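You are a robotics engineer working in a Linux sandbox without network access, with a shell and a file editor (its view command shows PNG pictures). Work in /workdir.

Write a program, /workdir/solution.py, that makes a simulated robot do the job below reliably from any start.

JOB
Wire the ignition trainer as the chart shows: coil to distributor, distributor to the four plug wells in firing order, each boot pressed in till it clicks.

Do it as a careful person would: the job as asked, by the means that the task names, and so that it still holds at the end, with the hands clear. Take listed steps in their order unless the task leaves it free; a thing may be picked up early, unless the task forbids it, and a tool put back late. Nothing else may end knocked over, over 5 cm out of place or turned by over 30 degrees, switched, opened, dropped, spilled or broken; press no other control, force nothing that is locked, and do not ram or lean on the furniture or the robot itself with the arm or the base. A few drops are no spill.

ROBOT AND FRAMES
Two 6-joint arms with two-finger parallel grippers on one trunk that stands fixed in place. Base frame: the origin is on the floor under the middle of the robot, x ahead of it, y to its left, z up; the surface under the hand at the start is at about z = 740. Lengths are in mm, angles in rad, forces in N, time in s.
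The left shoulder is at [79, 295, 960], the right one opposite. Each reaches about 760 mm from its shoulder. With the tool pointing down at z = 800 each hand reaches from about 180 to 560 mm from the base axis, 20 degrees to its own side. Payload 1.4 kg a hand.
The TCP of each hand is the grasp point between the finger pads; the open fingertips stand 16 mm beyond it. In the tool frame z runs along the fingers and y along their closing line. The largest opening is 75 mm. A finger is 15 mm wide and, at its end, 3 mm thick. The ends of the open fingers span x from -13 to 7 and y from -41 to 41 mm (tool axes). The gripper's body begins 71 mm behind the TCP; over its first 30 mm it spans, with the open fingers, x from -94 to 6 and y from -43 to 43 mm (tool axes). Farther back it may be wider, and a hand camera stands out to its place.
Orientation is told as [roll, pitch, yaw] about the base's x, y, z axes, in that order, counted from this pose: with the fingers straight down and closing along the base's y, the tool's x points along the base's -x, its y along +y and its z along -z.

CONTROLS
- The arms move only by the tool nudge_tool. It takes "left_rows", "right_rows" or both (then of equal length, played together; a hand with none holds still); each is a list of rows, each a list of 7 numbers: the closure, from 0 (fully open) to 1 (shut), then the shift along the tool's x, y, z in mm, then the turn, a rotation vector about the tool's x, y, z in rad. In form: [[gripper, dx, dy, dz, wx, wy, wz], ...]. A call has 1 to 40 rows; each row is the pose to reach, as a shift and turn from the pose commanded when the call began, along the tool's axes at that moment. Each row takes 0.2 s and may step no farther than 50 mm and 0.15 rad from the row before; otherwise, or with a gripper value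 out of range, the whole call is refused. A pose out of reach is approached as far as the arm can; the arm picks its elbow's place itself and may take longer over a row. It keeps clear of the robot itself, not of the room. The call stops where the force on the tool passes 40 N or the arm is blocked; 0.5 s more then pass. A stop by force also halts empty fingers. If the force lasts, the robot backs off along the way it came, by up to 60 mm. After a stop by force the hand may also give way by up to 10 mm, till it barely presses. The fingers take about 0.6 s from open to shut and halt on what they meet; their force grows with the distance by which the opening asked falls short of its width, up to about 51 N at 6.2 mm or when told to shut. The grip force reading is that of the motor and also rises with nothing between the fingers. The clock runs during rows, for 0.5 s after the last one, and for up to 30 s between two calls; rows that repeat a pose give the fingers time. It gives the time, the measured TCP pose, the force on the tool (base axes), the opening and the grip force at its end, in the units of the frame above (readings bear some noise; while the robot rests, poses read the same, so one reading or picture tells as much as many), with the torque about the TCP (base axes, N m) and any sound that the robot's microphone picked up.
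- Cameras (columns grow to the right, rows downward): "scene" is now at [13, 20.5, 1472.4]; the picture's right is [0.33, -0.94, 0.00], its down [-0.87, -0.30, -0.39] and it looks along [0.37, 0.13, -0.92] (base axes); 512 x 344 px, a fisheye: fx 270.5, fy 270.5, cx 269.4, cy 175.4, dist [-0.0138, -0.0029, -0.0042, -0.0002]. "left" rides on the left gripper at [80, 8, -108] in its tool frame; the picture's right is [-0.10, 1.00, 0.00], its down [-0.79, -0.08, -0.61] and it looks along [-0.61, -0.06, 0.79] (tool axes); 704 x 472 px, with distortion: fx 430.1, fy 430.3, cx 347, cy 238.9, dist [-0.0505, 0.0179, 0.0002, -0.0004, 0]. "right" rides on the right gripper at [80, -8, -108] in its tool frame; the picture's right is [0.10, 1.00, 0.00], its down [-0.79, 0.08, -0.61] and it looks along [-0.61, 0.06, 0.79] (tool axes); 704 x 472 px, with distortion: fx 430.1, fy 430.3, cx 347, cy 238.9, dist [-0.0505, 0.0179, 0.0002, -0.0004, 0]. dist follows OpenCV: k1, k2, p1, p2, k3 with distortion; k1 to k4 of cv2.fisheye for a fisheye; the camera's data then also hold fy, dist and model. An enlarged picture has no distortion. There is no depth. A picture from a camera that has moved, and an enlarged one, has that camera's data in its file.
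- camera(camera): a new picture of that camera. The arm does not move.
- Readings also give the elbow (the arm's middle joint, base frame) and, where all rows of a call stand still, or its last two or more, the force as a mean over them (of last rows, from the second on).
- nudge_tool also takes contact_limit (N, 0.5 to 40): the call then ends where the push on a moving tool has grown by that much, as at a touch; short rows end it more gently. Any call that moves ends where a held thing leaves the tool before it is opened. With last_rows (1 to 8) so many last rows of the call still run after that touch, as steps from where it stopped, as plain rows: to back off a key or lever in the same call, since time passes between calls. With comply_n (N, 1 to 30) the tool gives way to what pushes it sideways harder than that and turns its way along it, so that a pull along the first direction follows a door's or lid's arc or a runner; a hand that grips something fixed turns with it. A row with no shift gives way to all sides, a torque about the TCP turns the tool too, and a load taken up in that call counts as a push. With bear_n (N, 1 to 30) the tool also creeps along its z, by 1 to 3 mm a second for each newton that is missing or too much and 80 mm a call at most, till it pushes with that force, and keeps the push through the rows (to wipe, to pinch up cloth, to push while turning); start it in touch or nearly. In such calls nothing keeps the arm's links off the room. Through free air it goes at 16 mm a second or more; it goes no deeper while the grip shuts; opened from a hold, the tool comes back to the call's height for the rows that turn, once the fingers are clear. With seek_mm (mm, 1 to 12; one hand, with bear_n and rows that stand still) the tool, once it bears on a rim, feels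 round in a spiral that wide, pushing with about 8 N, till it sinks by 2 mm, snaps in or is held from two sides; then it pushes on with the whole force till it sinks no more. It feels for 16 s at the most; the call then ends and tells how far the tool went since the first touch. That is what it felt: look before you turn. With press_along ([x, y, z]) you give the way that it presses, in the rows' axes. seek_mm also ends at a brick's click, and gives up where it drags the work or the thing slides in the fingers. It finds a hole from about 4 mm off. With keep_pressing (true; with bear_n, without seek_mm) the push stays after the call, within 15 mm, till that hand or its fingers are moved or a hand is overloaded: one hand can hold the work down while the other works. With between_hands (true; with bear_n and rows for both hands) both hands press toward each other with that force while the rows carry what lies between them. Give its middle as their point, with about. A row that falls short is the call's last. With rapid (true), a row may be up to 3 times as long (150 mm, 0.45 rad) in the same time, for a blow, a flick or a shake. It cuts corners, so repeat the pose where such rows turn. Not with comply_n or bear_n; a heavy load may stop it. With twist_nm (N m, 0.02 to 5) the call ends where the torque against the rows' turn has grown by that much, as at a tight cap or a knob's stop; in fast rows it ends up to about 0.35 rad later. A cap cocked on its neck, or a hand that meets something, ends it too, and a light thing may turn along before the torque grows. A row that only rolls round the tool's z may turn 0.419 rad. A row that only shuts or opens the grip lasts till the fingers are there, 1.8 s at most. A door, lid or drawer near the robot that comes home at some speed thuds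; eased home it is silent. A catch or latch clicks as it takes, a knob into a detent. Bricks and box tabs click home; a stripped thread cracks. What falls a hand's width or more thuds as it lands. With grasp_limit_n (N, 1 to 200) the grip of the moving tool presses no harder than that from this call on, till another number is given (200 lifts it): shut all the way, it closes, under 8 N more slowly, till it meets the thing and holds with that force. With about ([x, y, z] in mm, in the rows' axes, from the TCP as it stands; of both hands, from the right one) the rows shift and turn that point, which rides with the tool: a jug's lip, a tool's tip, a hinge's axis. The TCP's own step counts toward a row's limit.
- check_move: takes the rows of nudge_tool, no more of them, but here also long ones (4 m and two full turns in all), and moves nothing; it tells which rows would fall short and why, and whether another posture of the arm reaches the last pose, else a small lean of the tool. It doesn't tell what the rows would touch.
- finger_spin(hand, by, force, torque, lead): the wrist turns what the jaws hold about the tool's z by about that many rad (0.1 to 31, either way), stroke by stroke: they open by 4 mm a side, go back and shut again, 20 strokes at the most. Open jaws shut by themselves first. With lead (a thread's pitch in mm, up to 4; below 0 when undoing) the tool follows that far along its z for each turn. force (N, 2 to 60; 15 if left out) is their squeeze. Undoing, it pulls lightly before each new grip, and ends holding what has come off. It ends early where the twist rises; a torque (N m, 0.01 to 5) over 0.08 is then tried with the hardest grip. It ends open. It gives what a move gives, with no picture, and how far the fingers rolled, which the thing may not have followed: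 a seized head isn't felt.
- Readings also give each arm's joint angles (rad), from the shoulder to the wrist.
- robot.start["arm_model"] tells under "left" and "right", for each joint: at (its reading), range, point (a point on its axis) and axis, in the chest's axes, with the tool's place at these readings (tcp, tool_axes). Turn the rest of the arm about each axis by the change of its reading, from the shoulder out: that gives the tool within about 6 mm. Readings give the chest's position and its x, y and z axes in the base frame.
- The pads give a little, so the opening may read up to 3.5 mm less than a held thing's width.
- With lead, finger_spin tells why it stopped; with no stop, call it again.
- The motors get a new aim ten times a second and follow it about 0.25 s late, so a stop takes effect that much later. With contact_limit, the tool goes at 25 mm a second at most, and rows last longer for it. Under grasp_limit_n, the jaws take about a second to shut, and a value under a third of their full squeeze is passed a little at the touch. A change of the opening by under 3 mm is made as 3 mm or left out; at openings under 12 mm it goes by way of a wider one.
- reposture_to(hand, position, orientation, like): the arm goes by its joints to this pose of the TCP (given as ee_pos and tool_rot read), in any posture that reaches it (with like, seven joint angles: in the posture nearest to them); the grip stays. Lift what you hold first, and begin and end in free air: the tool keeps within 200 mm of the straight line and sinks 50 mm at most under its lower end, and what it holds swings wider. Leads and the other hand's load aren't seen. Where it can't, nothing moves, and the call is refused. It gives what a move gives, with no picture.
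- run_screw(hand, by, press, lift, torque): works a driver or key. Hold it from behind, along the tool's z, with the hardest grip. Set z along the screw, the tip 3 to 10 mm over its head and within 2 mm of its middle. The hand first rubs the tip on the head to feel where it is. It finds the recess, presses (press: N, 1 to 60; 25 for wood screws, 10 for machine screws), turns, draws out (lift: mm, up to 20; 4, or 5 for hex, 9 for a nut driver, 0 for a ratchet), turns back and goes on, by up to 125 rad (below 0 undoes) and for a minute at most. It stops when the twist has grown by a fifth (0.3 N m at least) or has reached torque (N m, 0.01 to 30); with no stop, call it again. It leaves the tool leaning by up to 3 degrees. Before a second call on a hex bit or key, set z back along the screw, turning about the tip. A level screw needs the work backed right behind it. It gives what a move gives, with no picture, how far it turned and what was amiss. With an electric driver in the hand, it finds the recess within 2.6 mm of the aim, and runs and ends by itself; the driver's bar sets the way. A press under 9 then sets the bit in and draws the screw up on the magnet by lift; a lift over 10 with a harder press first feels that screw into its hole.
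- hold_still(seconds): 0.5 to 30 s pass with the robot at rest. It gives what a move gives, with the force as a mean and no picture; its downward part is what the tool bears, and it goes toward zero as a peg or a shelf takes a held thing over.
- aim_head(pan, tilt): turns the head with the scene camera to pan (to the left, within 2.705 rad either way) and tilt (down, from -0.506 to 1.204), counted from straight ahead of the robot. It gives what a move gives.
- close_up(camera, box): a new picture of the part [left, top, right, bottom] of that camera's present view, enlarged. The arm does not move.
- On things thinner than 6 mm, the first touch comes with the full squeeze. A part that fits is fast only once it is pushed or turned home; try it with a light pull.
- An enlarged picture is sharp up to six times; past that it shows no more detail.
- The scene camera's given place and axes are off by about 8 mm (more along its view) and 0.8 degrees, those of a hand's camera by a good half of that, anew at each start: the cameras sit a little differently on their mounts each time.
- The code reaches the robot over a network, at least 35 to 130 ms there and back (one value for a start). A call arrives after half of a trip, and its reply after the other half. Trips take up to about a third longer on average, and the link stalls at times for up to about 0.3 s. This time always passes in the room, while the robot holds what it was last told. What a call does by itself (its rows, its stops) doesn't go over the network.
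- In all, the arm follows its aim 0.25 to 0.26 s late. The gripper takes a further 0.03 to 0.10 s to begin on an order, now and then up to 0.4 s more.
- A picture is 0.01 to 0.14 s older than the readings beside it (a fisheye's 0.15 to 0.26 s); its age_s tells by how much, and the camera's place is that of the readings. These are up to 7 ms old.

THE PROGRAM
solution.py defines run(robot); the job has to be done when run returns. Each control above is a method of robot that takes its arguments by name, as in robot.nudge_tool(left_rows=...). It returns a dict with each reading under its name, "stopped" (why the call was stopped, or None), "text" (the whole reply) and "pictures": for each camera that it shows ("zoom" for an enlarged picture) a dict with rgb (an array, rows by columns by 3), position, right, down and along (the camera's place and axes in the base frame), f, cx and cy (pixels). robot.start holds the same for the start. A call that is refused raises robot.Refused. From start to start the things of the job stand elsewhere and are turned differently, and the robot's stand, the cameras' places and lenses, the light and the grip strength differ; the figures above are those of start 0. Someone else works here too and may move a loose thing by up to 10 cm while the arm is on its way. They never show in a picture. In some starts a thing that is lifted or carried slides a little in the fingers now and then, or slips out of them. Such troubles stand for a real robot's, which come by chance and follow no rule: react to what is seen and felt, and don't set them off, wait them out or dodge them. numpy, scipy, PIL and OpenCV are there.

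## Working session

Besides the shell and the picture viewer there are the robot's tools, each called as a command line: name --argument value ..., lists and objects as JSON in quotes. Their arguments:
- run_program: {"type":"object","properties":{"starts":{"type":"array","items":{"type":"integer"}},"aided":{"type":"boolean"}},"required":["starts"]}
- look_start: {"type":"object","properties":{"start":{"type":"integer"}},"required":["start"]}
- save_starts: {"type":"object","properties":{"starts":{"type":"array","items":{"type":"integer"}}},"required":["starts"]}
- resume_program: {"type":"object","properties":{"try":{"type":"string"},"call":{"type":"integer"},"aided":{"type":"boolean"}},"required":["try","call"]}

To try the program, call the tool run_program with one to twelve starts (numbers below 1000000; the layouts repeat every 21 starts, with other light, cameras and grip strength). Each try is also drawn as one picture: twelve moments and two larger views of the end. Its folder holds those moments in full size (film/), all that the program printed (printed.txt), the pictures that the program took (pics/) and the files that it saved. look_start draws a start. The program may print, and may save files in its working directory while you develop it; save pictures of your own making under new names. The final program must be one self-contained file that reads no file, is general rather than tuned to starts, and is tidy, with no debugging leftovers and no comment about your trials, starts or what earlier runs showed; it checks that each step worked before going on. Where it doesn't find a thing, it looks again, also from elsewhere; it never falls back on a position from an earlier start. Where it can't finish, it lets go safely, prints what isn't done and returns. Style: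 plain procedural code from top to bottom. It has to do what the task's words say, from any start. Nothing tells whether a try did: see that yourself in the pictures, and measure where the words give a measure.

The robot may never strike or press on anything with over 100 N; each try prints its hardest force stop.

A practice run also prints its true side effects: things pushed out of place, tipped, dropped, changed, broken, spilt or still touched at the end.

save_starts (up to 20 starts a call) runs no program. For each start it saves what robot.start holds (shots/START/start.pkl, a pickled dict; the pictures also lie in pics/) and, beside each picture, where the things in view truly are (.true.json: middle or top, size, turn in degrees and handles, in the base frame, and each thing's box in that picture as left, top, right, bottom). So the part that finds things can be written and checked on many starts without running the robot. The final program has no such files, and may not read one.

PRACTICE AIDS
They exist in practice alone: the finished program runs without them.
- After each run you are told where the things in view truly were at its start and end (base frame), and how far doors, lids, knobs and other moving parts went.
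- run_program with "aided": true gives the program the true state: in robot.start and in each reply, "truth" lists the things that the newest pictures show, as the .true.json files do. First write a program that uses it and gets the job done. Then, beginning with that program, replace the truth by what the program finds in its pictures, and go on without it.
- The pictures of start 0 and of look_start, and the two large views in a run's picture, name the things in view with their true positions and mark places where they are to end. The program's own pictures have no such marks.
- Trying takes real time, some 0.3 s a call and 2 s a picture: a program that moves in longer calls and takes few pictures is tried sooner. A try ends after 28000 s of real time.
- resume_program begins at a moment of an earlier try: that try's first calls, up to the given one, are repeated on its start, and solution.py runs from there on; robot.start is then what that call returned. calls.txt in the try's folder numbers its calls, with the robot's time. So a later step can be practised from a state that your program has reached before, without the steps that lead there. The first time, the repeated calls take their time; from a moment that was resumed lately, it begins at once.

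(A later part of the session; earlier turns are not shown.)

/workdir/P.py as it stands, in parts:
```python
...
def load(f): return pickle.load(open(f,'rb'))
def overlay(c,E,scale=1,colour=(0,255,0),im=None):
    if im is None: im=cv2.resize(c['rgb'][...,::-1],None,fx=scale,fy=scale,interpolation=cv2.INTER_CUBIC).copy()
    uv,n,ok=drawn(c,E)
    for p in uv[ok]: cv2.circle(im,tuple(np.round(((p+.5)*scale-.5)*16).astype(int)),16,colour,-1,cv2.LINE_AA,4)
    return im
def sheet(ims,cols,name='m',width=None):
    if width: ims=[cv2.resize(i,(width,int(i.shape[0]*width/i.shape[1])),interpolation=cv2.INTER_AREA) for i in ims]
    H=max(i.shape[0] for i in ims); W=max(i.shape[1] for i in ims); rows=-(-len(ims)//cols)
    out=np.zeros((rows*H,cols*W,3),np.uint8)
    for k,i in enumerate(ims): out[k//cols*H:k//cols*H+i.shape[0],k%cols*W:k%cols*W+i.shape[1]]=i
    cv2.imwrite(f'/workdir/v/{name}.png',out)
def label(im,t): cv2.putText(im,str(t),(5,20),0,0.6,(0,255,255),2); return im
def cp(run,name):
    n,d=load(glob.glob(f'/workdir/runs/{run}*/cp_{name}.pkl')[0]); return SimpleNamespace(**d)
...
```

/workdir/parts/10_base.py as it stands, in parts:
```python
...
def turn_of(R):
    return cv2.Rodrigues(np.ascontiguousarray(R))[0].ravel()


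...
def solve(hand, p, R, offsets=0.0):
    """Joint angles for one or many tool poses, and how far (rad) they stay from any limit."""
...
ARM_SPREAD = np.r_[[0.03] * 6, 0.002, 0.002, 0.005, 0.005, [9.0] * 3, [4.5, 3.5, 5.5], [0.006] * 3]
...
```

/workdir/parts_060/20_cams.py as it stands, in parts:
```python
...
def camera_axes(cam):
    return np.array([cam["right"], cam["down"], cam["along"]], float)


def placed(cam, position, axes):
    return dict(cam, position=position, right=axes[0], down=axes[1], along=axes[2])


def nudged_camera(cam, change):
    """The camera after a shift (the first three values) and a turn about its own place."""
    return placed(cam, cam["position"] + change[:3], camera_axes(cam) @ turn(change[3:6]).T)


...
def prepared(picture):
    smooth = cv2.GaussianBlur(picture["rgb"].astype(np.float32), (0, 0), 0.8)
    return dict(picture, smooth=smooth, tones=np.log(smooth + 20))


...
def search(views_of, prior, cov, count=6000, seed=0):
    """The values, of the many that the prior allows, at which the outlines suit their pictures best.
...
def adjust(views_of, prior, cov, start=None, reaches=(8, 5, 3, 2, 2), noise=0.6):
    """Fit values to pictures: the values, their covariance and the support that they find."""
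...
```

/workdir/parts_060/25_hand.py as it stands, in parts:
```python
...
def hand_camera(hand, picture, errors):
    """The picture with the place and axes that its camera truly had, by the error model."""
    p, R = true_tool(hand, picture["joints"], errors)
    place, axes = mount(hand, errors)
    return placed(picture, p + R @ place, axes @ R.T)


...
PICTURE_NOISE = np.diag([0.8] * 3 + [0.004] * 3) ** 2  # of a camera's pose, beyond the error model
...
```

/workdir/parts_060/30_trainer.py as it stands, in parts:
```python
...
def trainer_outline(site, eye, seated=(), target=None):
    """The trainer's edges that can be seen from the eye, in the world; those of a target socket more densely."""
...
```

View /workdir/v/m.png

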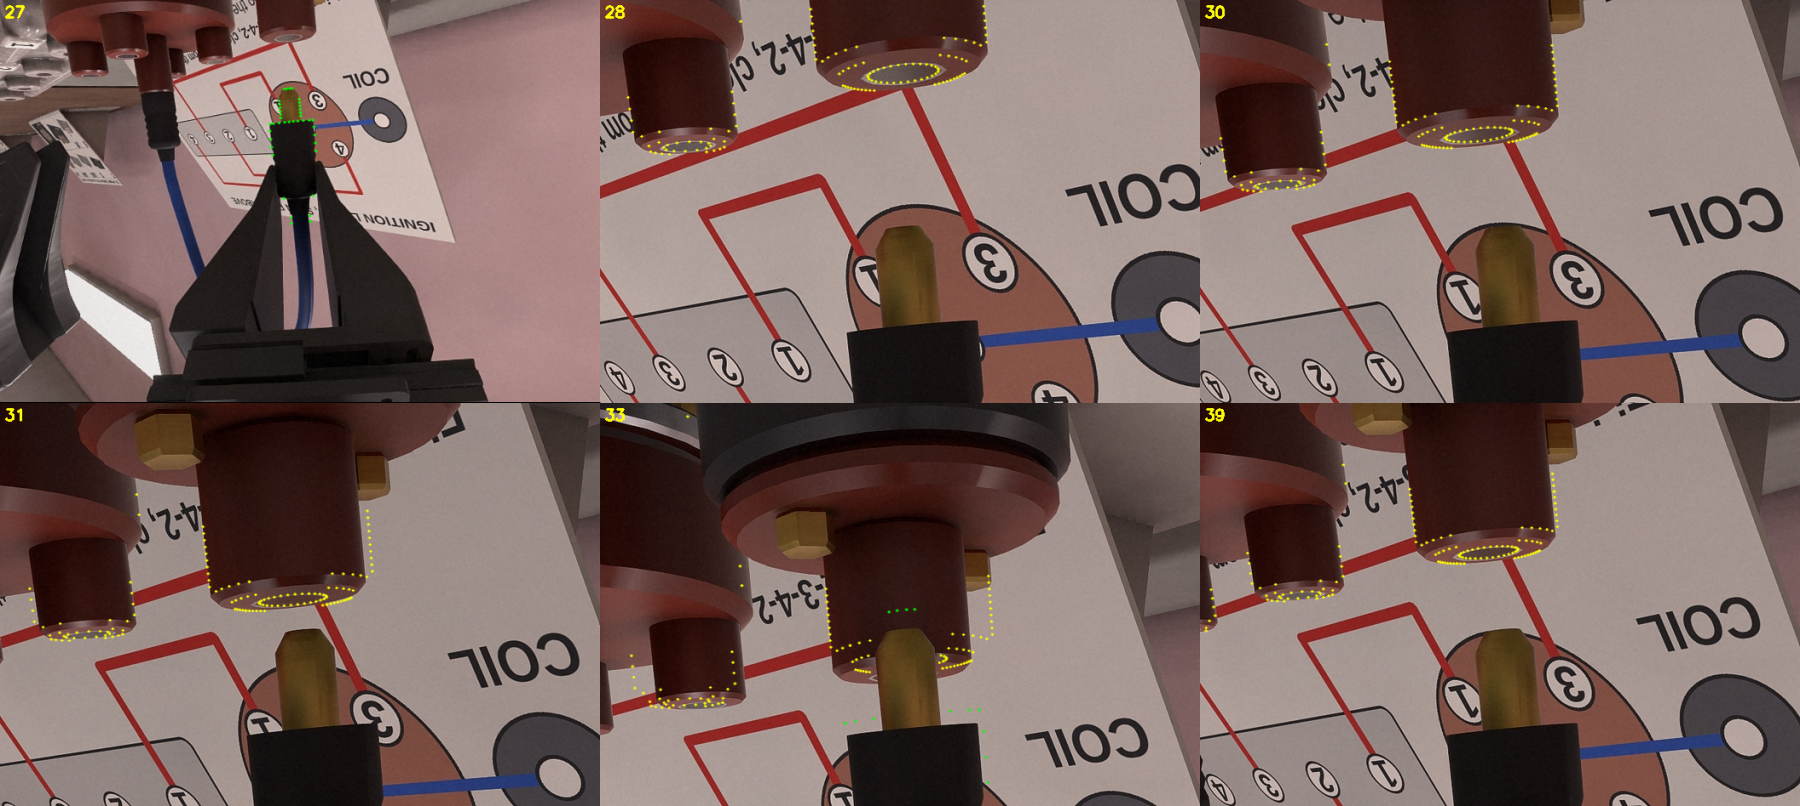

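```bash
cd /workdir && cat parts/20_cams.py; cat P.py; cat parts/40_motion.py
```

```text
# ---------------------------------------------------------------- cameras and outlines

def camera_axes(cam):
    return np.array([cam["right"], cam["down"], cam["along"]], float)


def placed(cam, position, axes):
    return dict(cam, position=position, right=axes[0], down=axes[1], along=axes[2])


def nudged_camera(cam, change):
    """The camera after a shift (the first three values) and a turn about its own place."""
    return placed(cam, cam["position"] + change[:3], camera_axes(cam) @ turn(change[3:6]).T)


def project(cam, points):
    local = (np.asarray(points, float) - cam["position"]) @ camera_axes(cam).T
    flat = local[..., :2] / np.maximum(local[..., 2:], 1.0)
    r2 = np.sum(flat ** 2, -1, keepdims=True)
    k = cam.get("dist")
    if cam.get("model") == "fisheye":
        angle = np.arctan(np.sqrt(r2 + 1e-12))
        flat = flat * angle * np.polyval([*k[::-1], 1], angle ** 2) / np.sqrt(r2 + 1e-12)
    elif k is not None:
        r2, skew = np.minimum(r2, 2.0), np.array([k[3], k[2]])
        radial = np.polyval([k[4], k[1], k[0], 1], r2)
        flat = flat * (radial + 2 * flat @ skew[:, None]) + r2 * skew
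    return flat * (cam["f"], cam.get("fy", cam["f"])) + (cam["cx"], cam["cy"])


def ray(cam, pixels):
    pixels = np.asarray(pixels, float)
    K = np.array([[cam["f"], 0, cam["cx"]], [0, cam.get("fy", cam["f"]), cam["cy"]], [0, 0, 1]])
    undo = cv2.fisheye.undistortPoints if cam.get("model") == "fisheye" else cv2.undistortPoints
    flat = undo(pixels.reshape(-1, 1, 2), K, np.array(cam.get("dist", [0] * 4), float)) if pixels.size else pixels
    local = np.c_[flat.reshape(-1, 2), np.ones(len(flat))]
    return unit(local @ camera_axes(cam)).reshape(*pixels.shape[:-1], 3)


def at_height(cam, pixels, z):
    d = ray(cam, pixels)
    return cam["position"] + d * (z - cam["position"][2]) / d[..., 2:]


def in_view(cam, pixels, rim=4):
    height, width = cam["rgb"].shape[:2]
    return np.all((pixels > rim) & (pixels < (width - 1 - rim, height - 1 - rim)), -1)


def prepared(picture):
    smooth = cv2.GaussianBlur(picture["rgb"].astype(np.float32), (0, 0), 0.8)
    return dict(picture, smooth=smooth, tones=np.log(smooth + 20))


def sample(image, pixels):
    grid = pixels.astype(np.float32).reshape(len(pixels), -1, 2)
    values = cv2.remap(image, grid, None, cv2.INTER_LINEAR, borderMode=cv2.BORDER_REPLICATE)
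    return values.reshape(*pixels.shape[:-1], *image.shape[2:])


# An outline is an array of samples: place, direction along the edge, outward direction, and the
# way in which the colour's logarithm changes outward (all zero: any change).
DARK = np.array([1, 1, 1]) / 3
RED = np.array([-1, 0.5, 0.5])
BRASS = np.array([-0.4, -0.6, 1])
ANY = np.zeros(3)


def outline(places, along, outward, tone):
    return np.stack(np.broadcast_arrays(places, along, outward, tone), 1)


def arc(centre, radius, tone, angles, u=X, v=Y):
    c, s = np.cos(angles)[:, None], np.sin(angles)[:, None]
    return outline(centre + radius * (c * u + s * v), c * v - s * u, c * u + s * v, tone)


def line(a, b, outward, tone, count):
    a, b = np.array(a, float), np.array(b, float)
    return outline(a + (b - a) * (np.arange(count)[:, None] + 0.5) / count, unit(b - a), outward, tone)


def flanks(eye, a, b, radius, tone, count):
    """The two sides of a cylinder from a to b, as seen from the eye."""
    axis = unit(b - a)
    toward = across(eye - a, axis)
    lean = radius / max((eye - a) @ toward, 2 * radius)
    sides = [lean * toward + s * np.sqrt(1 - lean ** 2) * np.cross(axis, toward) for s in (1, -1)]
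    return np.concatenate([line(a + radius * n, b + radius * n, n, tone, count) for n in sides])


def drawn(cam, edges):
    """An outline's pixels, its outward normals there, and which samples can be seen."""
    pixels, ahead, beside = project(cam, [edges[:, 0], edges[:, 0] + 0.2 * edges[:, 1],
                                          edges[:, 0] + 0.2 * edges[:, 2]])
    normals = unit((ahead - pixels)[:, ::-1] * (1, -1))
    normals *= np.where(np.sum(normals * (beside - pixels), -1) < 0, -1, 1)[:, None]
    seen = in_view(cam, pixels) & ((edges[:, 0] - cam["position"]) @ cam["along"] > 20)
    if "hidden" in cam:
        seen &= sample(cam["hidden"], pixels[:, None])[:, 0] == 0
    return pixels, normals, seen


def contrast(cam, pixels, step, tone):
    change = sample(cam["tones"], pixels + step) - sample(cam["tones"], pixels - step)
    return np.where(tone.any(-1), np.sum(change * tone, -1), 0.6 * size(change))


def snap(cam, edges, reach):
    """For each sample the best edge within reach (px): its pixel, its normal and a weight."""
    pixels, normals, seen = drawn(cam, edges)
    n, rows = normals[:, None], np.arange(len(edges))
    steps = np.arange(-reach - 0.5, reach + 0.6, 0.5)
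    found = contrast(cam, pixels[:, None] + steps[:, None] * n, n, edges[:, None, 3])
    inner = found[:, 1:-1]
    peaks = (inner >= found[:, 2:]) & (inner > found[:, :-2])
    merit = peaks * np.sqrt(np.clip(inner, 0, 0.6)) * np.exp(-0.5 * (steps[1:-1] / reach) ** 2)
    best = merit.argmax(1)
    pixels = pixels + steps[best + 1, None] * normals
    # The edge proper lies where the colour is half way between those of its two sides.
    for _ in range(2):
        colours = sample(cam["smooth"], pixels[:, None] + np.linspace(-2, 2, 9)[:, None] * n)
        jump = colours[:, -1:] - colours[:, :1]
        share = np.sum((colours - colours[:, :1]) * jump, -1) / (np.sum(jump ** 2, -1) + 1e-6)
        offset = 2.25 - 0.5 * np.clip(share, 0, 1).sum(1)
        pixels = pixels + np.clip(offset, -0.7, 0.7)[:, None] * normals
    return pixels, normals, seen * peaks[rows, best] * np.clip((inner[rows, best] - 0.04) / 0.1, 0, 1)


def search(views_of, prior, cov, count=6000, seed=0):
    """The values, of the many that the prior allows, at which the outlines suit their pictures best.

    views_of(values) lists pairs of a camera and an outline. Gives the values and their merit."""
    root, dice, parts = np.linalg.cholesky(cov), np.random.default_rng(seed), []
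    nudged = [views_of(prior + 0.05 * column) for column in root.T]
    for k, (cam, edges) in enumerate(views_of(prior)):
        pixels, normals, seen = drawn(cam, edges)
        seen = np.flatnonzero(seen)[::1 + seen.sum() // 160]
        slopes = np.array([(project(v[k][0], v[k][1][seen, 0]) - pixels[seen]) / 0.05 for v in nudged])
        if len(seen):
            parts.append((cam, pixels[seen, None], normals[seen, None], edges[seen, None, 3], slopes))
    if not parts:
        return prior, 0.0
    slopes = np.concatenate([part[4] for part in parts], 1)
    motion = np.einsum("inc,jnc->ij", slopes, slopes) / slopes.shape[1]
    step = max(np.sqrt(np.trace(motion)) / 6, 2.0)
    draws = 1.2 * dice.standard_normal((count, len(prior)))
    while True:
        merit = np.concatenate([
            np.clip(contrast(cam, pixels + np.einsum("di,inc->ndc", draws, slope), step * normals, tone)
                    / 0.25, -1, 1) for cam, pixels, normals, tone, slope in parts]).mean(0)
        merit -= 0.006 * np.sum(draws ** 2, 1)
        best = draws[np.argsort(-merit)[:40]]
        if step < 1.6:
            return prior + root @ best[0], merit.max()
        spread = np.linalg.cholesky(np.linalg.inv(2 * np.eye(len(prior)) + 2 * motion / step ** 2))
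        draws = (best[:, None] + dice.standard_normal((40, 30, len(prior))) @ spread.T)
        draws, step = np.vstack([best, *draws]), step / 1.5


def support(views, within=1.2):
    """The share of the visible samples that lie on a fitting edge of their picture."""
    hits = total = 0
    for cam, edges in views:
        pixels, _, seen = drawn(cam, edges)
        found, _, weight = snap(cam, edges, 2 * within)
        hits += np.sum(weight * (size(found - pixels) < within))
        total += seen.sum()
    return hits / max(total, 12)


def adjust(views_of, prior, cov, start=None, reaches=(8, 5, 3, 2, 2), noise=0.6):
    """Fit values to pictures: the values, their covariance and the support that they find."""
    x = np.array(prior if start is None else start, float)
    belief, deltas = np.linalg.inv(cov), 0.01 * np.sqrt(np.diag(cov))

    def pixels_at(values):
        return np.concatenate([project(cam, edges[:, 0]) for cam, edges in views_of(values)])

    for reach in reaches:
        found, normals, weight = (np.concatenate(part) for part in
                                  zip(*[snap(cam, edges, reach) for cam, edges in views_of(x)]))
        pixels = pixels_at(x)
        miss = np.sum((found - pixels) * normals, -1)
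        J = np.stack([np.sum((pixels_at(x + d) - pixels) * normals, -1) for d in np.diag(deltas)], 1)
        J, step = J / deltas, np.zeros(len(x))
        for scale in np.linspace(reach, max(noise, reach / 4), 6):
            w = weight / (1 + ((miss - J @ step) / scale) ** 2) ** 2 / max(noise, reach / 3) ** 2
            information = belief + J.T @ (w[:, None] * J)
            step = np.linalg.solve(information, J.T @ (w * miss) + belief @ (prior - x))
        x = x + step
    return x, np.linalg.inv(information), support(views_of(x), 2 * noise)

"""dev: load all parts into one namespace"""
import glob,pickle
for _f in sorted(glob.glob('/workdir/parts/[0-9]*.py')): exec(compile(open(_f).read(),_f,'exec'))
np.set_printoptions(precision=2,suppress=True,linewidth=160)
def surveys():
    out={}
    for f in glob.glob('/workdir/runs/*_start*/survey.pkl'): out[int(f.split('start')[1].split('/')[0])]=f
    return dict(sorted(out.items()))
def load(f): return pickle.load(open(f,'rb'))
def overlay(c,E,scale=1,colour=(0,255,0),im=None):
    if im is None: im=cv2.resize(c['rgb'][...,::-1],None,fx=scale,fy=scale,interpolation=cv2.INTER_CUBIC).copy()
    uv,n,ok=drawn(c,E)
    for p in uv[ok]: cv2.circle(im,tuple(np.round(((p+.5)*scale-.5)*16).astype(int)),16,colour,-1,cv2.LINE_AA,4)
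    return im
def sheet(ims,cols,name='m',width=None):
    if width: ims=[cv2.resize(i,(width,int(i.shape[0]*width/i.shape[1])),interpolation=cv2.INTER_AREA) for i in ims]
    H=max(i.shape[0] for i in ims); W=max(i.shape[1] for i in ims); rows=-(-len(ims)//cols)
    out=np.zeros((rows*H,cols*W,3),np.uint8)
    for k,i in enumerate(ims): out[k//cols*H:k//cols*H+i.shape[0],k%cols*W:k%cols*W+i.shape[1]]=i
    cv2.imwrite(f'/workdir/v/{name}.png',out)
def label(im,t): cv2.putText(im,str(t),(5,20),0,0.6,(0,255,255),2); return im
def cp(run,name):
    n,d=load(glob.glob(f'/workdir/runs/{run}*/cp_{name}.pkl')[0]); return SimpleNamespace(**d)
def log(*a,keep=None): print(*a)


# ---------------------------------------------------------------- moving the arms

JOINT_STIFFNESS = np.array([80.0, 80, 80, 10, 10, 10])  # N m per rad
JOINT_PLAY = np.array([6, 11, 9, 10, 8, 6]) / 1000  # lead (rad) at which a joint overcomes its friction
MOST_DROOP = np.array([40, 50, 50, 130, 130, 80]) / 1000
# The robot's deck, mast and shoulders.
STAND = np.array([(0, 0, 170, 440, 0, 885), (-20, 0, 0, 0, 90, 1500),
                  (70, 300, 0, 0, 75, 1020), (70, -300, 0, 0, 75, 1020)], float)


class Trouble(Exception):
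    """A step has not worked."""


def new_arm(reply, hand):
    """What is known of an arm: the lead in it and the odds that it is this one, and if the grip is sound for wiring.

    Its slack is, for each joint, the droop and the play under its aim."""
    q = solve(hand, *read_pose(reply, hand))[0]
    return SimpleNamespace(aim=q, closure=0.0, held=None, lead=None, odds=0.0, sound=False, least_opening=0.0,
                           socket=None, failures=0,
                           errors=np.zeros(19), cov=np.diag(ARM_SPREAD ** 2), calibration=None, view=None,
                           slack=np.c_[np.zeros(6), JOINT_PLAY],
                           slack_cov=np.tile(np.diag([0.005, 0.002]) ** 2, (6, 1, 1)))


def readings(job, hand):
    return solve(hand, *read_pose(job.reply, hand))[0]


def posture(job, hand):
    """The true joint angles."""
    q = readings(job, hand)
    return q + misreading(hand, q, job.arms[hand].errors)


def tool_pose(job, hand):
    return true_tool(hand, readings(job, hand), job.arms[hand].errors)


def opening_of(job, hand):
    return job.reply[hand + "_gripper_width"]


def reach(job, hand, p, R):
    """The true joint angles for tool poses in the world, and their room (rad) to the limits."""
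    errors = job.arms[hand].errors
    return solve(hand, p - errors[10:13], R, errors[:6])


def ask(job, control, **arguments):
    """Use a control of the robot. Notes if a boot was heard to snap in or pop out, and if the body was in the way."""
    reply = control(**arguments)
    job.cramped |= "robot's body" in reply["text"]
    job.heard |= {sound for line in reply["text"].splitlines() for sound in ("snap", "pop")
                  if line.startswith("heard") and sound in line}
    return reply


def send(job, aims):
    """Play rows of joint aims, as many for each hand. Tells whether they all ran."""
    lead_in = max(rows_between(hand, job.arms[hand].aim, rows[0], 44) for hand, rows in aims.items())
    aims = {hand: np.vstack([np.linspace(job.arms[hand].aim, rows[0], 2 + int(lead_in))[1:-1], rows])
            for hand, rows in aims.items()}
    for first in range(0, len(next(iter(aims.values()))), 40):
        rows, ends = {}, {}
        for hand, all_aims in aims.items():
            arm = job.arms[hand]
            chunk = np.clip(all_aims[first:first + 40], JOINT_LOW + 0.01, JOINT_HIGH - 0.01)
            p0, R0 = chain(hand, arm.aim)[:2]
            rows[hand + "_rows"] = [[arm.closure, *((p - p0) @ R0).tolist(), *turn_of(R0.T @ R).tolist()]
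                                    for p, R in zip(*chain(hand, chunk)[:2])]
            ends[hand] = chunk[-1]
        job.reply = ask(job, job.robot.nudge_tool, **rows)
        cut_short = job.reply["stopped"] or "short by" in job.reply["text"]
        for hand, end in ends.items():
            job.arms[hand].aim = end
        for hand in SIDE if job.reply["stopped"] else aims if cut_short else ():
            rest_here(job, hand)
        for hand, arm in job.arms.items():
            if arm.held and opening_of(job, hand) < arm.least_opening:
                arm.held = None
                raise Trouble(f"a boot has slipped out of the {hand} hand")
        if cut_short:
            return False
    return True


def rest_here(job, hand):
    """After a stop, make the pose that the arm has reached its aim."""
    job.arms[hand].aim = readings(job, hand)
    try:
        job.reply = ask(job, job.robot.reposture_to, hand=hand, position=job.reply[hand + "_ee_pos"],
                        orientation=job.reply[hand + "_tool_rot"], like=job.reply[hand + "_joint angles"])
    except job.robot.Refused as refusal:
        print(f"The {hand} arm stays as it is: {refusal}")


def learn_slack(arm, before, aims, after):
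    """Follow each joint's droop and play from where it came to rest under the aims."""
    for j in range(6):
        (droop, play), q, last = arm.slack[j], before[j], None
        for aim in aims[:, j]:
            if abs(aim - droop - q) > play - 1e-5:
                last = aim, np.sign(aim - droop - q)
                q = aim - droop - play * last[1]
        arm.slack_cov[j] += np.diag([0.0005 ** 2 + (0.002 * size(after - before)) ** 2, 0.0002 ** 2])
        if last is not None:
            H, surprise = np.array([1, last[1]]), np.clip(q - after[j], -0.025, 0.025)
            arm.slack_cov[j, 0, 0] += (0.5 * surprise) ** 2
            gain = arm.slack_cov[j] @ H / (H @ arm.slack_cov[j] @ H + 0.004 ** 2)
            arm.slack[j] += gain * surprise
            arm.slack_cov[j] -= np.outer(gain, H @ arm.slack_cov[j])
    wound, play = aims[-1] - after, 1.1 * arm.slack[:, 1]
    arm.slack[:, 0] = np.clip(arm.slack[:, 0], wound - play, wound + play)
    arm.slack = np.clip(arm.slack, np.c_[-MOST_DROOP, 0.3 * JOINT_PLAY], np.c_[MOST_DROOP, 2.2 * JOINT_PLAY])


def rows_between(hand, a, b, pace):
    p, R = chain(hand, np.linspace(a, b, 5))[:2]
    swing = max(size(turn_of(R[k].T @ R[k + 1])) for k in range(4))
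    return 4 * max(size(np.diff(p, axis=0)).max() / pace, swing / min(0.09, pace / 250))


def follow(job, paths, pace=30, free=True, ease=1, rest=2):
    """Take the hands through postures, each joint's aim leading by its slack. Tells if they got through.

    pace is in mm a row, and it is reached and left over ease rows."""
    lengths = {}
    for hand, path in paths.items():
        path = np.vstack([posture(job, hand), path])
        steps = [rows_between(hand, a, b, pace) + 1e-6 for a, b in itertools.pairwise(path)]
        lengths[hand] = path, np.r_[0, np.cumsum(steps)]
    count = int(np.ceil(max(along[-1] for _, along in lengths.values())))
    shares = np.r_[0, np.cumsum(np.convolve(np.ones(count), np.hanning(ease + 2)[1:-1]))]
    aims, before = {}, {hand: readings(job, hand) for hand in paths}
    for hand, (path, along) in lengths.items():
        arm, at = job.arms[hand], along[-1] * shares / shares[-1]
        rows = np.stack([np.interp(at, along, joint) for joint in path.T], 1)
        rows = np.array([q - misreading(hand, q - misreading(hand, q, arm.errors), arm.errors) for q in rows])
        lead = arm.slack[:, 1] * np.clip(np.diff(rows, axis=0) / np.diff(shares / shares[-1])[:, None] / 0.0012, -1, 1)
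        lead = np.vstack([lead] + [lead[-1]] * rest + [0 * lead[-1]])
        aims[hand] = np.vstack([rows[1:]] + [rows[-1]] * (rest + 1)) + arm.slack[:, 0] + lead
    done = send(job, aims)
    if done and free:
        for hand in paths:
            learn_slack(job.arms[hand], before[hand], aims[hand], readings(job, hand))
    return done


def straight(job, hand, p, R, start=None):
    """Postures along a straight line to a tool pose, and their least room."""
    p0, R0 = start or tool_pose(job, hand)
    swing = turn_of(R @ R0.T)
    share = np.linspace(0, 1, 2 + int(size(p - p0) / 15 + size(swing) / 0.1))[1:]
    q, room = reach(job, hand, p0 + share[:, None] * (p - p0), about(unit(swing), share * size(swing)) @ R0)
    return q, room.min()


def glide(job, hand, p, R, pace=20, free=True):
    path, room = straight(job, hand, p, R)
    return room > 0 and follow(job, {hand: path}, pace, free)


def settle(job, hand, p, R, within=0.8, tries=4):
    """Bring the tool closely to a pose nearby."""
    for _ in range(tries):
        now, axes = tool_pose(job, hand)
        if size(now - p) < within and size(turn_of(axes.T @ R)) < within / 80:
            break
        glide(job, hand, p, R, 10)
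    return size(tool_pose(job, hand)[0] - p)


def set_fingers(job, hand, opening):
    arm = job.arms[hand]
    arm.closure = float(np.clip(1 - opening / 75, 0, 1))
    send(job, {hand: np.array([arm.aim] * 4)})


# ---------------------------------------------------------------- keeping clear

def hand_balls(hand, opening):
    """Balls (x, y, z, radius) that fill the hand, in the tool's frame; the fingers' come first."""
    ridge = [(6.5 - t / 2, t / 2, z, t / 2) for z, t in ((14.5, 3), (4, 5), (-8, 7), (-24, 13), (-40, 19), (-54, 25))]
    slant = [(x + 2, 2, z - 1, 2) for x, _, z in FINGER_SLANT[[0, 2, 3, 4, 5]]] + [(-50, 5, -56, 5)]
    fingers = [(x, s * (y + opening / 2), z, r) for x, y, z, r in ridge + slant for s in (1, -1)]
    flank = [(x, 38, -76, 5) for x in (-89, 1)] + [(x, 25, -86, 20) for x in (-76, -44, -12)]
    body = [(x, s * y, z, r) for x, y, z, r in flank for s in (1, -1)]
    y = 8 * SIDE[hand]
    return np.array(fingers + body + [(-44, 0, -128, 38), (45, y, -110, 10), (84, y, -113, 18)])


def arm_balls(job, hand, q, opening=None, held=None):
    """Places and radii of balls that fill the hand, a boot in it and the forearm, at postures q."""
    balls = hand_balls(hand, opening_of(job, hand) if opening is None else opening)
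    if held:
        balls = np.vstack([balls, [(*held.tip - back * held.axis, r) for back, r in ((5, 5), (22, 9))]])
    p, R, joints, _ = chain(hand, q)
    share = np.linspace(0, 1, 5)[:, None]
    forearm = joints[..., 2:3, :] + share * (joints[..., 3:4, :] - joints[..., 2:3, :])
    places = np.concatenate([p[..., None, :] + balls[:, :3] @ np.swapaxes(R, -1, -2), forearm, joints[..., 4:5, :]], -2)
    return places + job.arms[hand].errors[10:13], np.r_[balls[:, 3], [38] * 6]


def solids_of(job, wide=False):
    """The trainer with the boots that are in it, and the chart behind it; wide adds the cords' arches."""
    arches = [(0, SOCKETS[name][1], 20, 70, 30, 985) for name in job.seated if wide]
    return np.vstack([with_boots(job.seated), (300, -150, 200, 700, 0, 1015), *arches])


def room_around(job, hand, q, opening=None, wide=False):
    """How far (mm) the arm stays from the table, and from all else, at postures q.

    The robot keeps clear of its own stand by its readings, so these have to be clear of it as well."""
    arm = job.arms[hand]
    places, radii = arm_balls(job, hand, q, opening, arm.held)
    as_read = arm_balls(job, hand, q - arm.errors[:6], opening, arm.held)[0] - arm.errors[10:13]
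    others, other_radii = arm_balls(job, OTHER[hand], posture(job, OTHER[hand]))
    big = other_radii > 4
    gaps = [gap_to(STAND, places) + 10, gap_to(STAND, as_read) - job.berth,
            (size(places[..., None, :] - others[big]) - other_radii[big]).min(-1) - 12]
    if job.site:
        gaps.append(gap_to(solids_of(job, wide), to_trainer(job.site, places)))
    return (places[..., 2] - radii).min(-1) - TABLE, (np.min(gaps, 0) - radii).min(-1)


def travel(job, hand, p, R, pace=36):
    """Take the hand to a pose by a way that keeps clear, over and around what is between."""
    start, (goal, room) = posture(job, hand), reach(job, hand, p, R)
    if room < 0:
        raise Trouble(f"a pose is out of the {hand} arm's reach")
    s, stops = SIDE[hand], [start, goal]
    places = [(at + UP * up - X * back, axes) for at, axes in (tool_pose(job, hand), (p, R))
              for up, back in ((50, 0), (110, 0), (170, 0), (30, 70), (100, 90), (170, 90))]
    places += [(np.array([300, s * y, 980]), tool_axes(0, 0.3)) for y in (150, 300, 450)]
    stops += [q for q, room in (reach(job, hand, *place) for place in places) if room > 0.02]
    costs, share = np.zeros((len(stops), len(stops))), np.linspace(0, 1, 12)[:, None]
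    for a, b in itertools.combinations(range(len(stops)), 2):
        way = stops[a] + share * (stops[b] - stops[a])
        length = 0.25 + size(stops[b] - stops[a])
        table, hard = room_around(job, hand, way)
        soft = np.minimum(room_around(job, hand, way, wide=True)[1], table - 20)
        costs[a, b] = length * (1 + np.mean(np.clip(25 - soft, 0, 60)) / 6 + np.mean(np.clip(20 - hard, 0, 60)) / 2)
        costs[a, b] += 3 * np.clip(6 - min(table[1:].min(), hard[1:].min()), 0, 60)
    before = dijkstra(costs, directed=False, indices=0, return_predecessors=True)[1]
    way = [1]
    while before[way[0]] > 0:
        way.insert(0, before[way[0]])
    if not follow(job, {hand: [stops[k] for k in way]}, pace, ease=12 if job.arms[hand].held else 1):
        raise Trouble(f"the {hand} arm was stopped on its way")


def haul(job, hand, p, R, pace):
    """Take the hand to a pose so that the held lead goes straight, and thus stays off the trainer."""
    held, (goal, room) = job.arms[hand].held, reach(job, hand, p, R)
    share, offsets = np.linspace(0, 1, 24)[:, None], job.arms[hand].errors[:6]
    path = (1 - share) * posture(job, hand) + share * goal
    low, high = np.minimum(JOINT_LOW + offsets + 0.1, path), np.maximum(JOINT_HIGH + offsets - 0.1, path)
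    for _ in range(30):
        places, frames, points, axes = chain(hand, path)
        cord, axis = places + frames @ (held.back - 110 * held.axis), frames @ held.axis
        # A boot that sets out and arrives along the table is kept from swinging across it.
        lever = 200 * max(axis[0] @ axis[-1], 0)
        marks = np.c_[cord, lever * axis[:, 0]]
        slopes = np.dstack([np.cross(axes, cord[:, None] - points), lever * np.cross(axes, axis[:, None])[..., 0]])
        miss = marks[0] + (marks[-1] - marks[0]) * share - marks
        pulls = np.linalg.solve(np.swapaxes(slopes, 1, 2) @ slopes + 100 ** 2 * np.eye(4), miss[..., None])
        path = np.clip(path + (slopes @ pulls)[..., 0], low, high)
    table, other = room_around(job, hand, path, wide=True)
    log("haul", size(miss).max(), table.min(), other.min(), other[[0, -1]], np.abs(np.diff(path, axis=0)).max())
    clear = room > 0 and min(table.min(), other.min()) > min(0, other[0], other[-1]) - 3
    if not clear or not follow(job, {hand: path[1:]}, pace, ease=12):
        travel(job, hand, p, R, pace)


def park(job, hand):
    """Take the hand out to its side, where it hides nothing from the scene camera."""
    place = np.array([170, SIDE[hand] * 580, 990])
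    if size(tool_pose(job, hand)[0] - place) > 30:
        travel(job, hand, place, tool_axes(SIDE[hand] * 1.0, 0.15))


# ---------------------------------------------------------------- taking pictures

def scene_picture(job, point=None, half=45):
    """The scene camera's picture, whole or enlarged around a point, with the camera's error taken off."""
    if point is None:
        job.scene = picture = ask(job, job.robot.camera, camera="scene")["pictures"]["scene"]
    else:
        pixel = project(nudged_camera(job.scene, job.scene_error), point)
        picture = enlarged(job, "scene", job.scene, pixel, (half, half))
    return nudged_camera(prepared(picture), job.scene_error)


def enlarged(job, camera, whole, pixel, half):
    height, width = whole["rgb"].shape[:2]
    middle = np.clip(pixel, half, np.subtract((width, height), half))
    box = [int(round(v)) for v in (*(middle - half), *(middle + half))]
    return ask(job, job.robot.close_up, camera=camera, box=box)["pictures"]["zoom"]


def hand_picture(job, hand, around=None):
    """A hand camera's picture, whole or enlarged around a point in the tool's frame."""
    arm = job.arms[hand]
    if around is None:
        arm.view = picture = ask(job, job.robot.camera, camera=hand)["pictures"][hand]
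    else:
        picture = enlarged(job, hand, arm.view, project(placed(arm.view, *mount(hand, arm.errors)), around), (117, 78))
    picture = prepared(picture)
    picture["joints"] = joints_at_picture(hand, picture)
    in_tool = placed(picture, *mount(hand, arm.errors))
    picture["hidden"] = blotted(in_tool, finger_bodies(opening_of(job, hand)), 7)
    return picture
```

```bash
cd /workdir && cat > a1.py <<'EOF'
from P import *
import sys
from scipy.optimize import least_squares
run=sys.argv[1]; hand=sys.argv[2]; ks=[int(k) for k in sys.argv[3:]]
job=cp(run,'cal'); R=glob.glob(f'/workdir/runs/{run}*')[0]
arm=job.arms[hand]; print('cal',arm.errors/ARM_SPREAD); print('sd',np.sqrt(np.diag(arm.cov))/ARM_SPREAD)
obs=[];ims=[]
for k in ks:
    o=load(f'{R}/k{k}.pkl'); cam=o if isinstance(o,dict) else o[0]
    if 'smooth' not in cam: cam=prepared(cam)
    if k>10: cam=hand_camera(hand,cam,arm.errors)
    S=np.diag([8.]*3+[.04]*3)**2
    best=None
    for seed in range(4):
        edges=trainer_outline(job.site,cam['position'])
        vo=lambda v:[(nudged_camera(cam,v),edges)]
        st=search(vo,np.zeros(6),S,seed=seed)[0] if seed else np.zeros(6)
        edges=trainer_outline(job.site,cam['position']+st[:3])
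        r=adjust(vo,np.zeros(6),S,st,(6,4,2.5,2,2),0.8)
        if best is None or r[2]>best[2]: best=r
    c=nudged_camera(cam,best[0]); m=hand_camera(hand,cam,arm.errors)
    print(k,'fit',best[2],'moved',best[0][:3],np.degrees(best[0][3:]),'sd',np.sqrt(np.diag(best[1]))[:3],'vs model',c['position']-m['position'],np.degrees(turn_of(camera_axes(c).T@camera_axes(m))),'q',cam['joints'])
    obs.append((c,best[1])); ims.append(label(overlay(c,trainer_outline(job.site,c['position']),1,(0,255,255)),k))
sheet(ims,2)
def res(e):
    out=[e/ARM_SPREAD]
    for c,cov in obs:
        m=hand_camera(hand,c,e); d=np.r_[c['position']-m['position'],turn_of(camera_axes(c).T@camera_axes(m))]
        out.append(np.linalg.solve(np.linalg.cholesky(cov+PICTURE_NOISE),d))
    return np.concatenate(out)
r=least_squares(res,arm.errors,x_scale=ARM_SPREAD); print('batch',r.x/ARM_SPREAD,2*r.cost); print(r.fun[19:].reshape(-1,6))
EOF
python a1.py 063_start1001 left 1 2 3 4 27 34 38
```

```text
cal [ 0.09  2.86 -1.57  1.77 -0.04 -0.51 -1.17 -0.8   1.89  0.66 -0.64  1.66  1.35  1.7   0.03 -1.43 -0.31 -0.48  0.18]
sd [0.19 0.51 0.45 0.23 0.1  0.19 0.47 0.96 0.9  0.98 0.24 0.29 0.28 0.08 0.18 0.07 0.43 0.36 0.62]
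1 fit 0.9337973083636557 moved [0.08 0.   0.06] [-0.    0.02  0.  ] sd [0.65 0.28 0.5 ] vs model [-2.14 -0.06  0.77] [-0.04 -0.34 -0.06] q [0.55 0.61 1.02 1.21 1.65 0.23]
2 fit 0.9009083276987075 moved [-0.55 -0.87 -1.89] [ 0.14 -0.46  0.16] sd [0.36 0.36 0.55] vs model [ 0.07 -4.46 -2.7 ] [ 0.27 -0.27 -0.1 ] q [0.69 0.67 1.29 0.83 2.21 1.1 ]
3 fit 0.9013969175444753 moved [0.04 0.15 0.58] [0.04 0.1  0.05] sd [0.28 0.18 0.36] vs model [1.4  1.38 1.13] [-0.07  0.01  0.08] q [ 0.28  0.65  1.22  0.9   1.19 -0.84]
4 fit 0.833060777537559 moved [-0.03  0.75 -4.89] [-0.42 -0.59 -0.14] sd [0.23 0.11 0.34] vs model [-0.36  2.78 -5.42] [-0.4  -0.24  0.02] q [ 0.41  0.31  2.05 -0.1   1.35 -0.18]
27 fit 0.7290759040735687 moved [-0.86 -1.59 -3.19] [-0.01 -0.19  0.1 ] sd [0.34 0.26 0.32] vs model [-0.86 -1.59 -3.19] [-0.01 -0.19  0.1 ] q [ 0.13  0.36  2.09 -0.41  1.07 -0.27]
34 fit 0.7559537621170348 moved [-1.95 -0.94 -7.56] [-0.42 -0.6   0.25] sd [0.37 0.29 0.29] vs model [-1.95 -0.94 -7.56] [-0.42 -0.6   0.25] q [ 0.09  0.31  2.18 -0.44  1.04 -0.3 ]
38 fit 0.758275198468975 moved [-2.23 -1.24 -7.7 ] [-0.4  -0.65  0.24] sd [0.39 0.3  0.32] vs model [-2.23 -1.24 -7.7 ] [-0.4  -0.65  0.24] q [ 0.08  0.29  2.2  -0.45  1.04 -0.3 ]
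batch [ 0.14  0.84 -0.3   2.05  0.1  -0.42 -0.47 -0.4   0.22  0.05  0.82  0.94  0.03  2.66  0.13 -2.4   0.02 -0.93  0.08] 52.46477067677027
[[-1.07 -0.48 -0.08 -0.26 -0.18 -0.71]
 [ 0.2  -0.63 -1.15  0.53  0.7  -0.77]
 [-0.33 -0.47  1.1  -0.31 -0.29 -0.03]
 [ 1.24  1.25 -0.49 -0.44  0.87 -0.33]
 [ 0.64 -0.46  3.39  0.84  0.39 -0.01]
 [-0.46  0.6  -1.35 -0.93 -0.11  0.74]
 [-0.67  0.35 -1.24 -0.9  -0.22  0.7 ]]
```

```bash
cd /workdir && cat > a2.py <<'EOF'
from P import *
import sys
run=sys.argv[1]; hand=sys.argv[2]
job=cp(run,'cal'); R=glob.glob(f'/workdir/runs/{run}*')[0]
arm=job.arms[hand]; ims=[]
for ks in sys.argv[3:]:
    cams=[]
    for k in ks.split('+'):
        o=load(f'{R}/k{k}.pkl'); cam=o if isinstance(o,dict) else o[0]
        if 'smooth' not in cam: cam=prepared(cam)
        cams.append(cam)
    c0=cams[-1]; cams=[placed(c,c0['position'],camera_axes(c0)) for c in cams]
    for fs in (1e-5,.04):
        S=np.diag([8.]*3+[.04]*3+[fs])**2
        best=None
        for seed in range(6):
            edges=trainer_outline(job.site,c0['position'],seated={'centre'} if len(cams)>1 else set(),target='coil' if len(cams)>1 else None)
            vo=lambda v:[(dict(nudged_camera(c,v),f=c['f']*(1+v[6]),fy=c.get('fy',c['f'])*(1+v[6])),edges) for c in cams]
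            st=search(vo,np.zeros(7),S,seed=seed)[0] if seed else np.zeros(7)
            r=adjust(vo,np.zeros(7),S,st,(6,4,2.5,2,2,2),0.8)
            if best is None or r[2]>best[2]: best=r
        c=nudged_camera(c0,best[0]); m=hand_camera(hand,c0,arm.errors)
        print(ks,'fit %.2f'%best[2],'moved',best[0][:3],np.degrees(best[0][3:6]),'f %.3f+-%.3f'%(best[0][6],np.sqrt(best[1][6,6])),'vs model',c['position']-m['position'],np.degrees(turn_of(camera_axes(c).T@camera_axes(m))))
        if fs<1e-3: ims+=[label(overlay(c,e,1,(0,255,255)),ks) for c,e in vo(best[0])]
sheet(ims[-4:],2)
EOF
python a2.py 063_start1001 left 1 2 3 4 27+28 29+30; python a2.py 063_start1001 right 5 6 7 8 9;python a2.py 063_start1001 left 27+28 29+30 >/dev/null; cat runs/063_start1001/pics/*left.json 2>/dev/null | head -c 900
```

```text
1 fit 0.93 moved [0.1  0.   0.04] [-0.    0.02 -0.  ] f -0.000+-0.000 vs model [-2.12 -0.06  0.76] [-0.04 -0.34 -0.06]
1 fit 0.93 moved [ 0.29 -0.12 -0.12] [0.   0.02 0.01] f -0.001+-0.005 vs model [-1.92 -0.18  0.6 ] [-0.04 -0.34 -0.05]
2 fit 0.90 moved [-0.56 -0.86 -1.89] [ 0.14 -0.46  0.16] f -0.000+-0.000 vs model [ 0.07 -4.45 -2.7 ] [ 0.27 -0.27 -0.1 ]
2 fit 0.89 moved [ 1.23  0.73 -2.42] [ 0.1 -0.5 -0. ] f -0.011+-0.007 vs model [ 1.86 -2.86 -3.23] [ 0.23 -0.31 -0.27]
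3 fit 0.90 moved [0.03 0.17 0.61] [0.05 0.1  0.05] f 0.000+-0.000 vs model [1.39 1.4  1.16] [-0.06  0.01  0.08]
3 fit 0.90 moved [0.03 0.24 0.62] [0.04 0.11 0.05] f 0.000+-0.003 vs model [1.39 1.47 1.17] [-0.07  0.01  0.08]
4 fit 0.83 moved [-0.04  0.76 -4.9 ] [-0.42 -0.6  -0.14] f 0.000+-0.000 vs model [-0.37  2.79 -5.43] [-0.4  -0.25  0.02]
4 fit 0.83 moved [-0.03  0.76 -4.89] [-0.42 -0.59 -0.14] f -0.000+-0.003 vs model [-0.36  2.79 -5.42] [-0.4  -0.24  0.02]
27+28 fit 0.72 moved [ 0.13 -0.08 -0.22] [-0.01 -0.08 -0.03] f 0.000+-0.000 vs model [ 0.97 -2.54 -7.55] [-0.47 -0.29 -0.11]
27+28 fit 0.72 moved [-0.5   0.95 -0.13] [ 0.08 -0.03 -0.14] f 0.007+-0.003 vs model [ 0.34 -1.51 -7.47] [-0.38 -0.23 -0.23]
29+30 fit 0.77 moved [-0.16  0.1  -0.22] [-0.01 -0.12 -0.  ] f 0.000+-0.000 vs model [ 1.13 -2.64 -7.13] [-0.46 -0.23 -0.12]
29+30 fit 0.77 moved [-0.47  0.91 -0.14] [ 0.06 -0.04 -0.14] f 0.007+-0.004 vs model [ 0.81 -1.82 -7.05] [-0.38 -0.14 -0.25]
5 fit 0.97 moved [ 0.04 -0.01  0.04] [ 0.    0.01 -0.  ] f 0.000+-0.000 vs model [0.1  0.58 0.56] [-0.04 -0.11 -0.01]
5 fit 0.96 moved [-1.57 -0.51  0.84] [ 0.01 -0.05  0.03] f 0.005+-0.006 vs model [-1.51  0.07  1.36] [-0.03 -0.17  0.01]
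6 fit 0.90 moved [0.22 0.3  0.05] [-0.04  0.04 -0.06] f 0.000+-0.000 vs model [ 0.69  1.1  -0.02] [-0.05 -0.06 -0.05]
6 fit 0.90 moved [0.17 0.35 0.09] [-0.04  0.05 -0.06] f 0.000+-0.021 vs model [0.64 1.14 0.02] [-0.05 -0.05 -0.05]
7 fit 0.82 moved [ 0.04 -0.03 -0.02] [0.01 0.01 0.  ] f -0.000+-0.000 vs model [-0.29 -0.44  0.14] [ 0.18 -0.26 -0.02]
7 fit 0.82 moved [ 0.1   0.39 -0.18] [-0.01  0.01 -0.01] f -0.002+-0.003 vs model [-0.23 -0.02 -0.02] [ 0.16 -0.26 -0.03]
8 fit 0.80 moved [ 0.11 -0.15 -0.13] [ 0.02 -0.02  0.03] f -0.000+-0.000 vs model [ 0.06 -1.09 -0.56] [-0.22  0.17  0.12]
8 fit 0.79 moved [ 0.4   0.48 -0.42] [ 0.04 -0.06 -0.01] f -0.003+-0.005 vs model [ 0.35 -0.46 -0.85] [-0.2   0.13  0.08]
9 fit 0.93 moved [-0.01  0.41 -0.51] [-0.11 -0.04 -0.05] f -0.000+-0.000 vs model [-0.22  0.76 -0.7 ] [-0.2  -0.01 -0.11]
9 fit 0.93 moved [ 0.3  -0.22 -1.61] [-0.18 -0.04 -0.04] f -0.005+-0.009 vs model [ 0.1   0.13 -1.79] [-0.26 -0.01 -0.1 ]
{"position": [181.3, 99.6, 1105.9], "right": [0.1008, 0.9949, -0.0063], "down": [0.7851, -0.0757, 0.6147], "along": [0.6111, -0.0669, -0.7887], "f": 430.1, "cx": 347.0, "cy": 238.9, "fy": 430.3, "dist": [-0.0505, 0.0179, 0.0002, -0.0004, 0], "model": "radial", "age_s": 0.055}{"position": [342.3, 106.6, 1057.9], "right": [0.388, 0.9211, 0.0305], "down": [0.5135, -0.2436, 0.8229], "along": [0.7653, -0.3036, -0.5675], "f": 430.1, "cx": 347.0, "cy": 238.9, "fy": 430.3, "dist": [-0.0505, 0.0179, 0.0002, -0.0004, 0], "model": "radial", "age_s": 0.034}{"position": [342.3, 106.6, 1057.8], "right": [0.388, 0.9211, 0.0309], "down": [0.5136, -0.244, 0.8227], "along": [0.7653, -0.3033, -0.5677], "f": 430.1, "cx": 347.0, "cy": 238.9, "fy": 430.3, "dist": [-0.0505, 0.0179, 0.0002, -0.0004, 0], "model": "radial", "age_s": 0.051}{"position": [365.0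, -18.6, 932.9], "right": [-0.4219, 0.9066, 0.0091], "do
```

View /workdir/v/m.png

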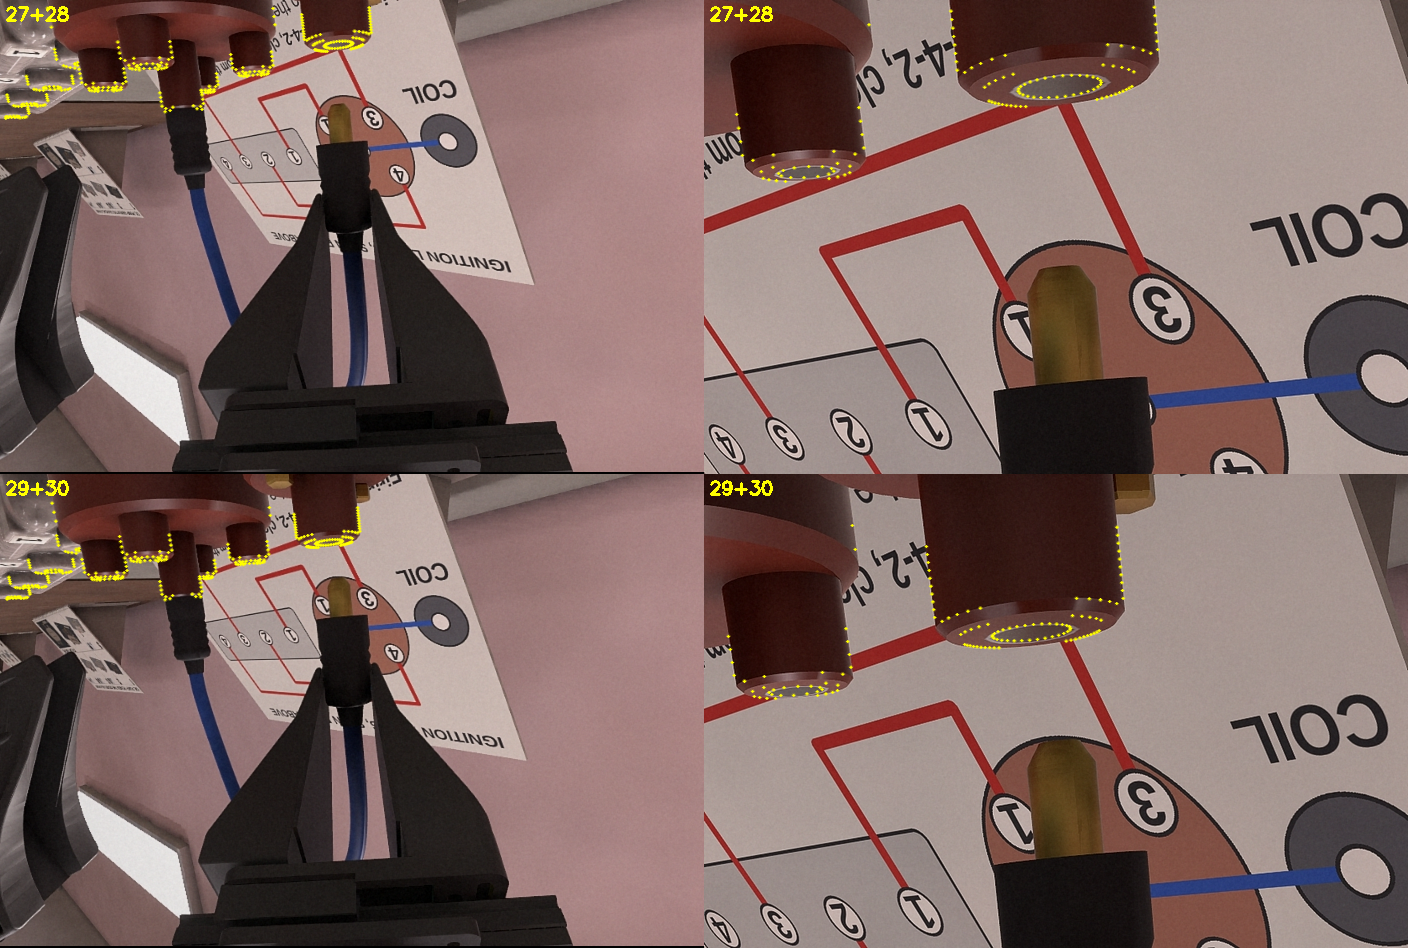

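save_starts --starts '[1001,1006,1002,1003]'

```text
shots/1001: start.pkl, pics/000_scene.true.json, pics/000_right.true.json, pics/000_left.true.json
shots/1006: start.pkl, pics/000_scene.true.json, pics/000_right.true.json, pics/000_left.true.json
shots/1002: start.pkl, pics/000_scene.true.json, pics/000_right.true.json, pics/000_left.true.json
shots/1003: start.pkl, pics/000_scene.true.json, pics/000_right.true.json, pics/000_left.true.json
```

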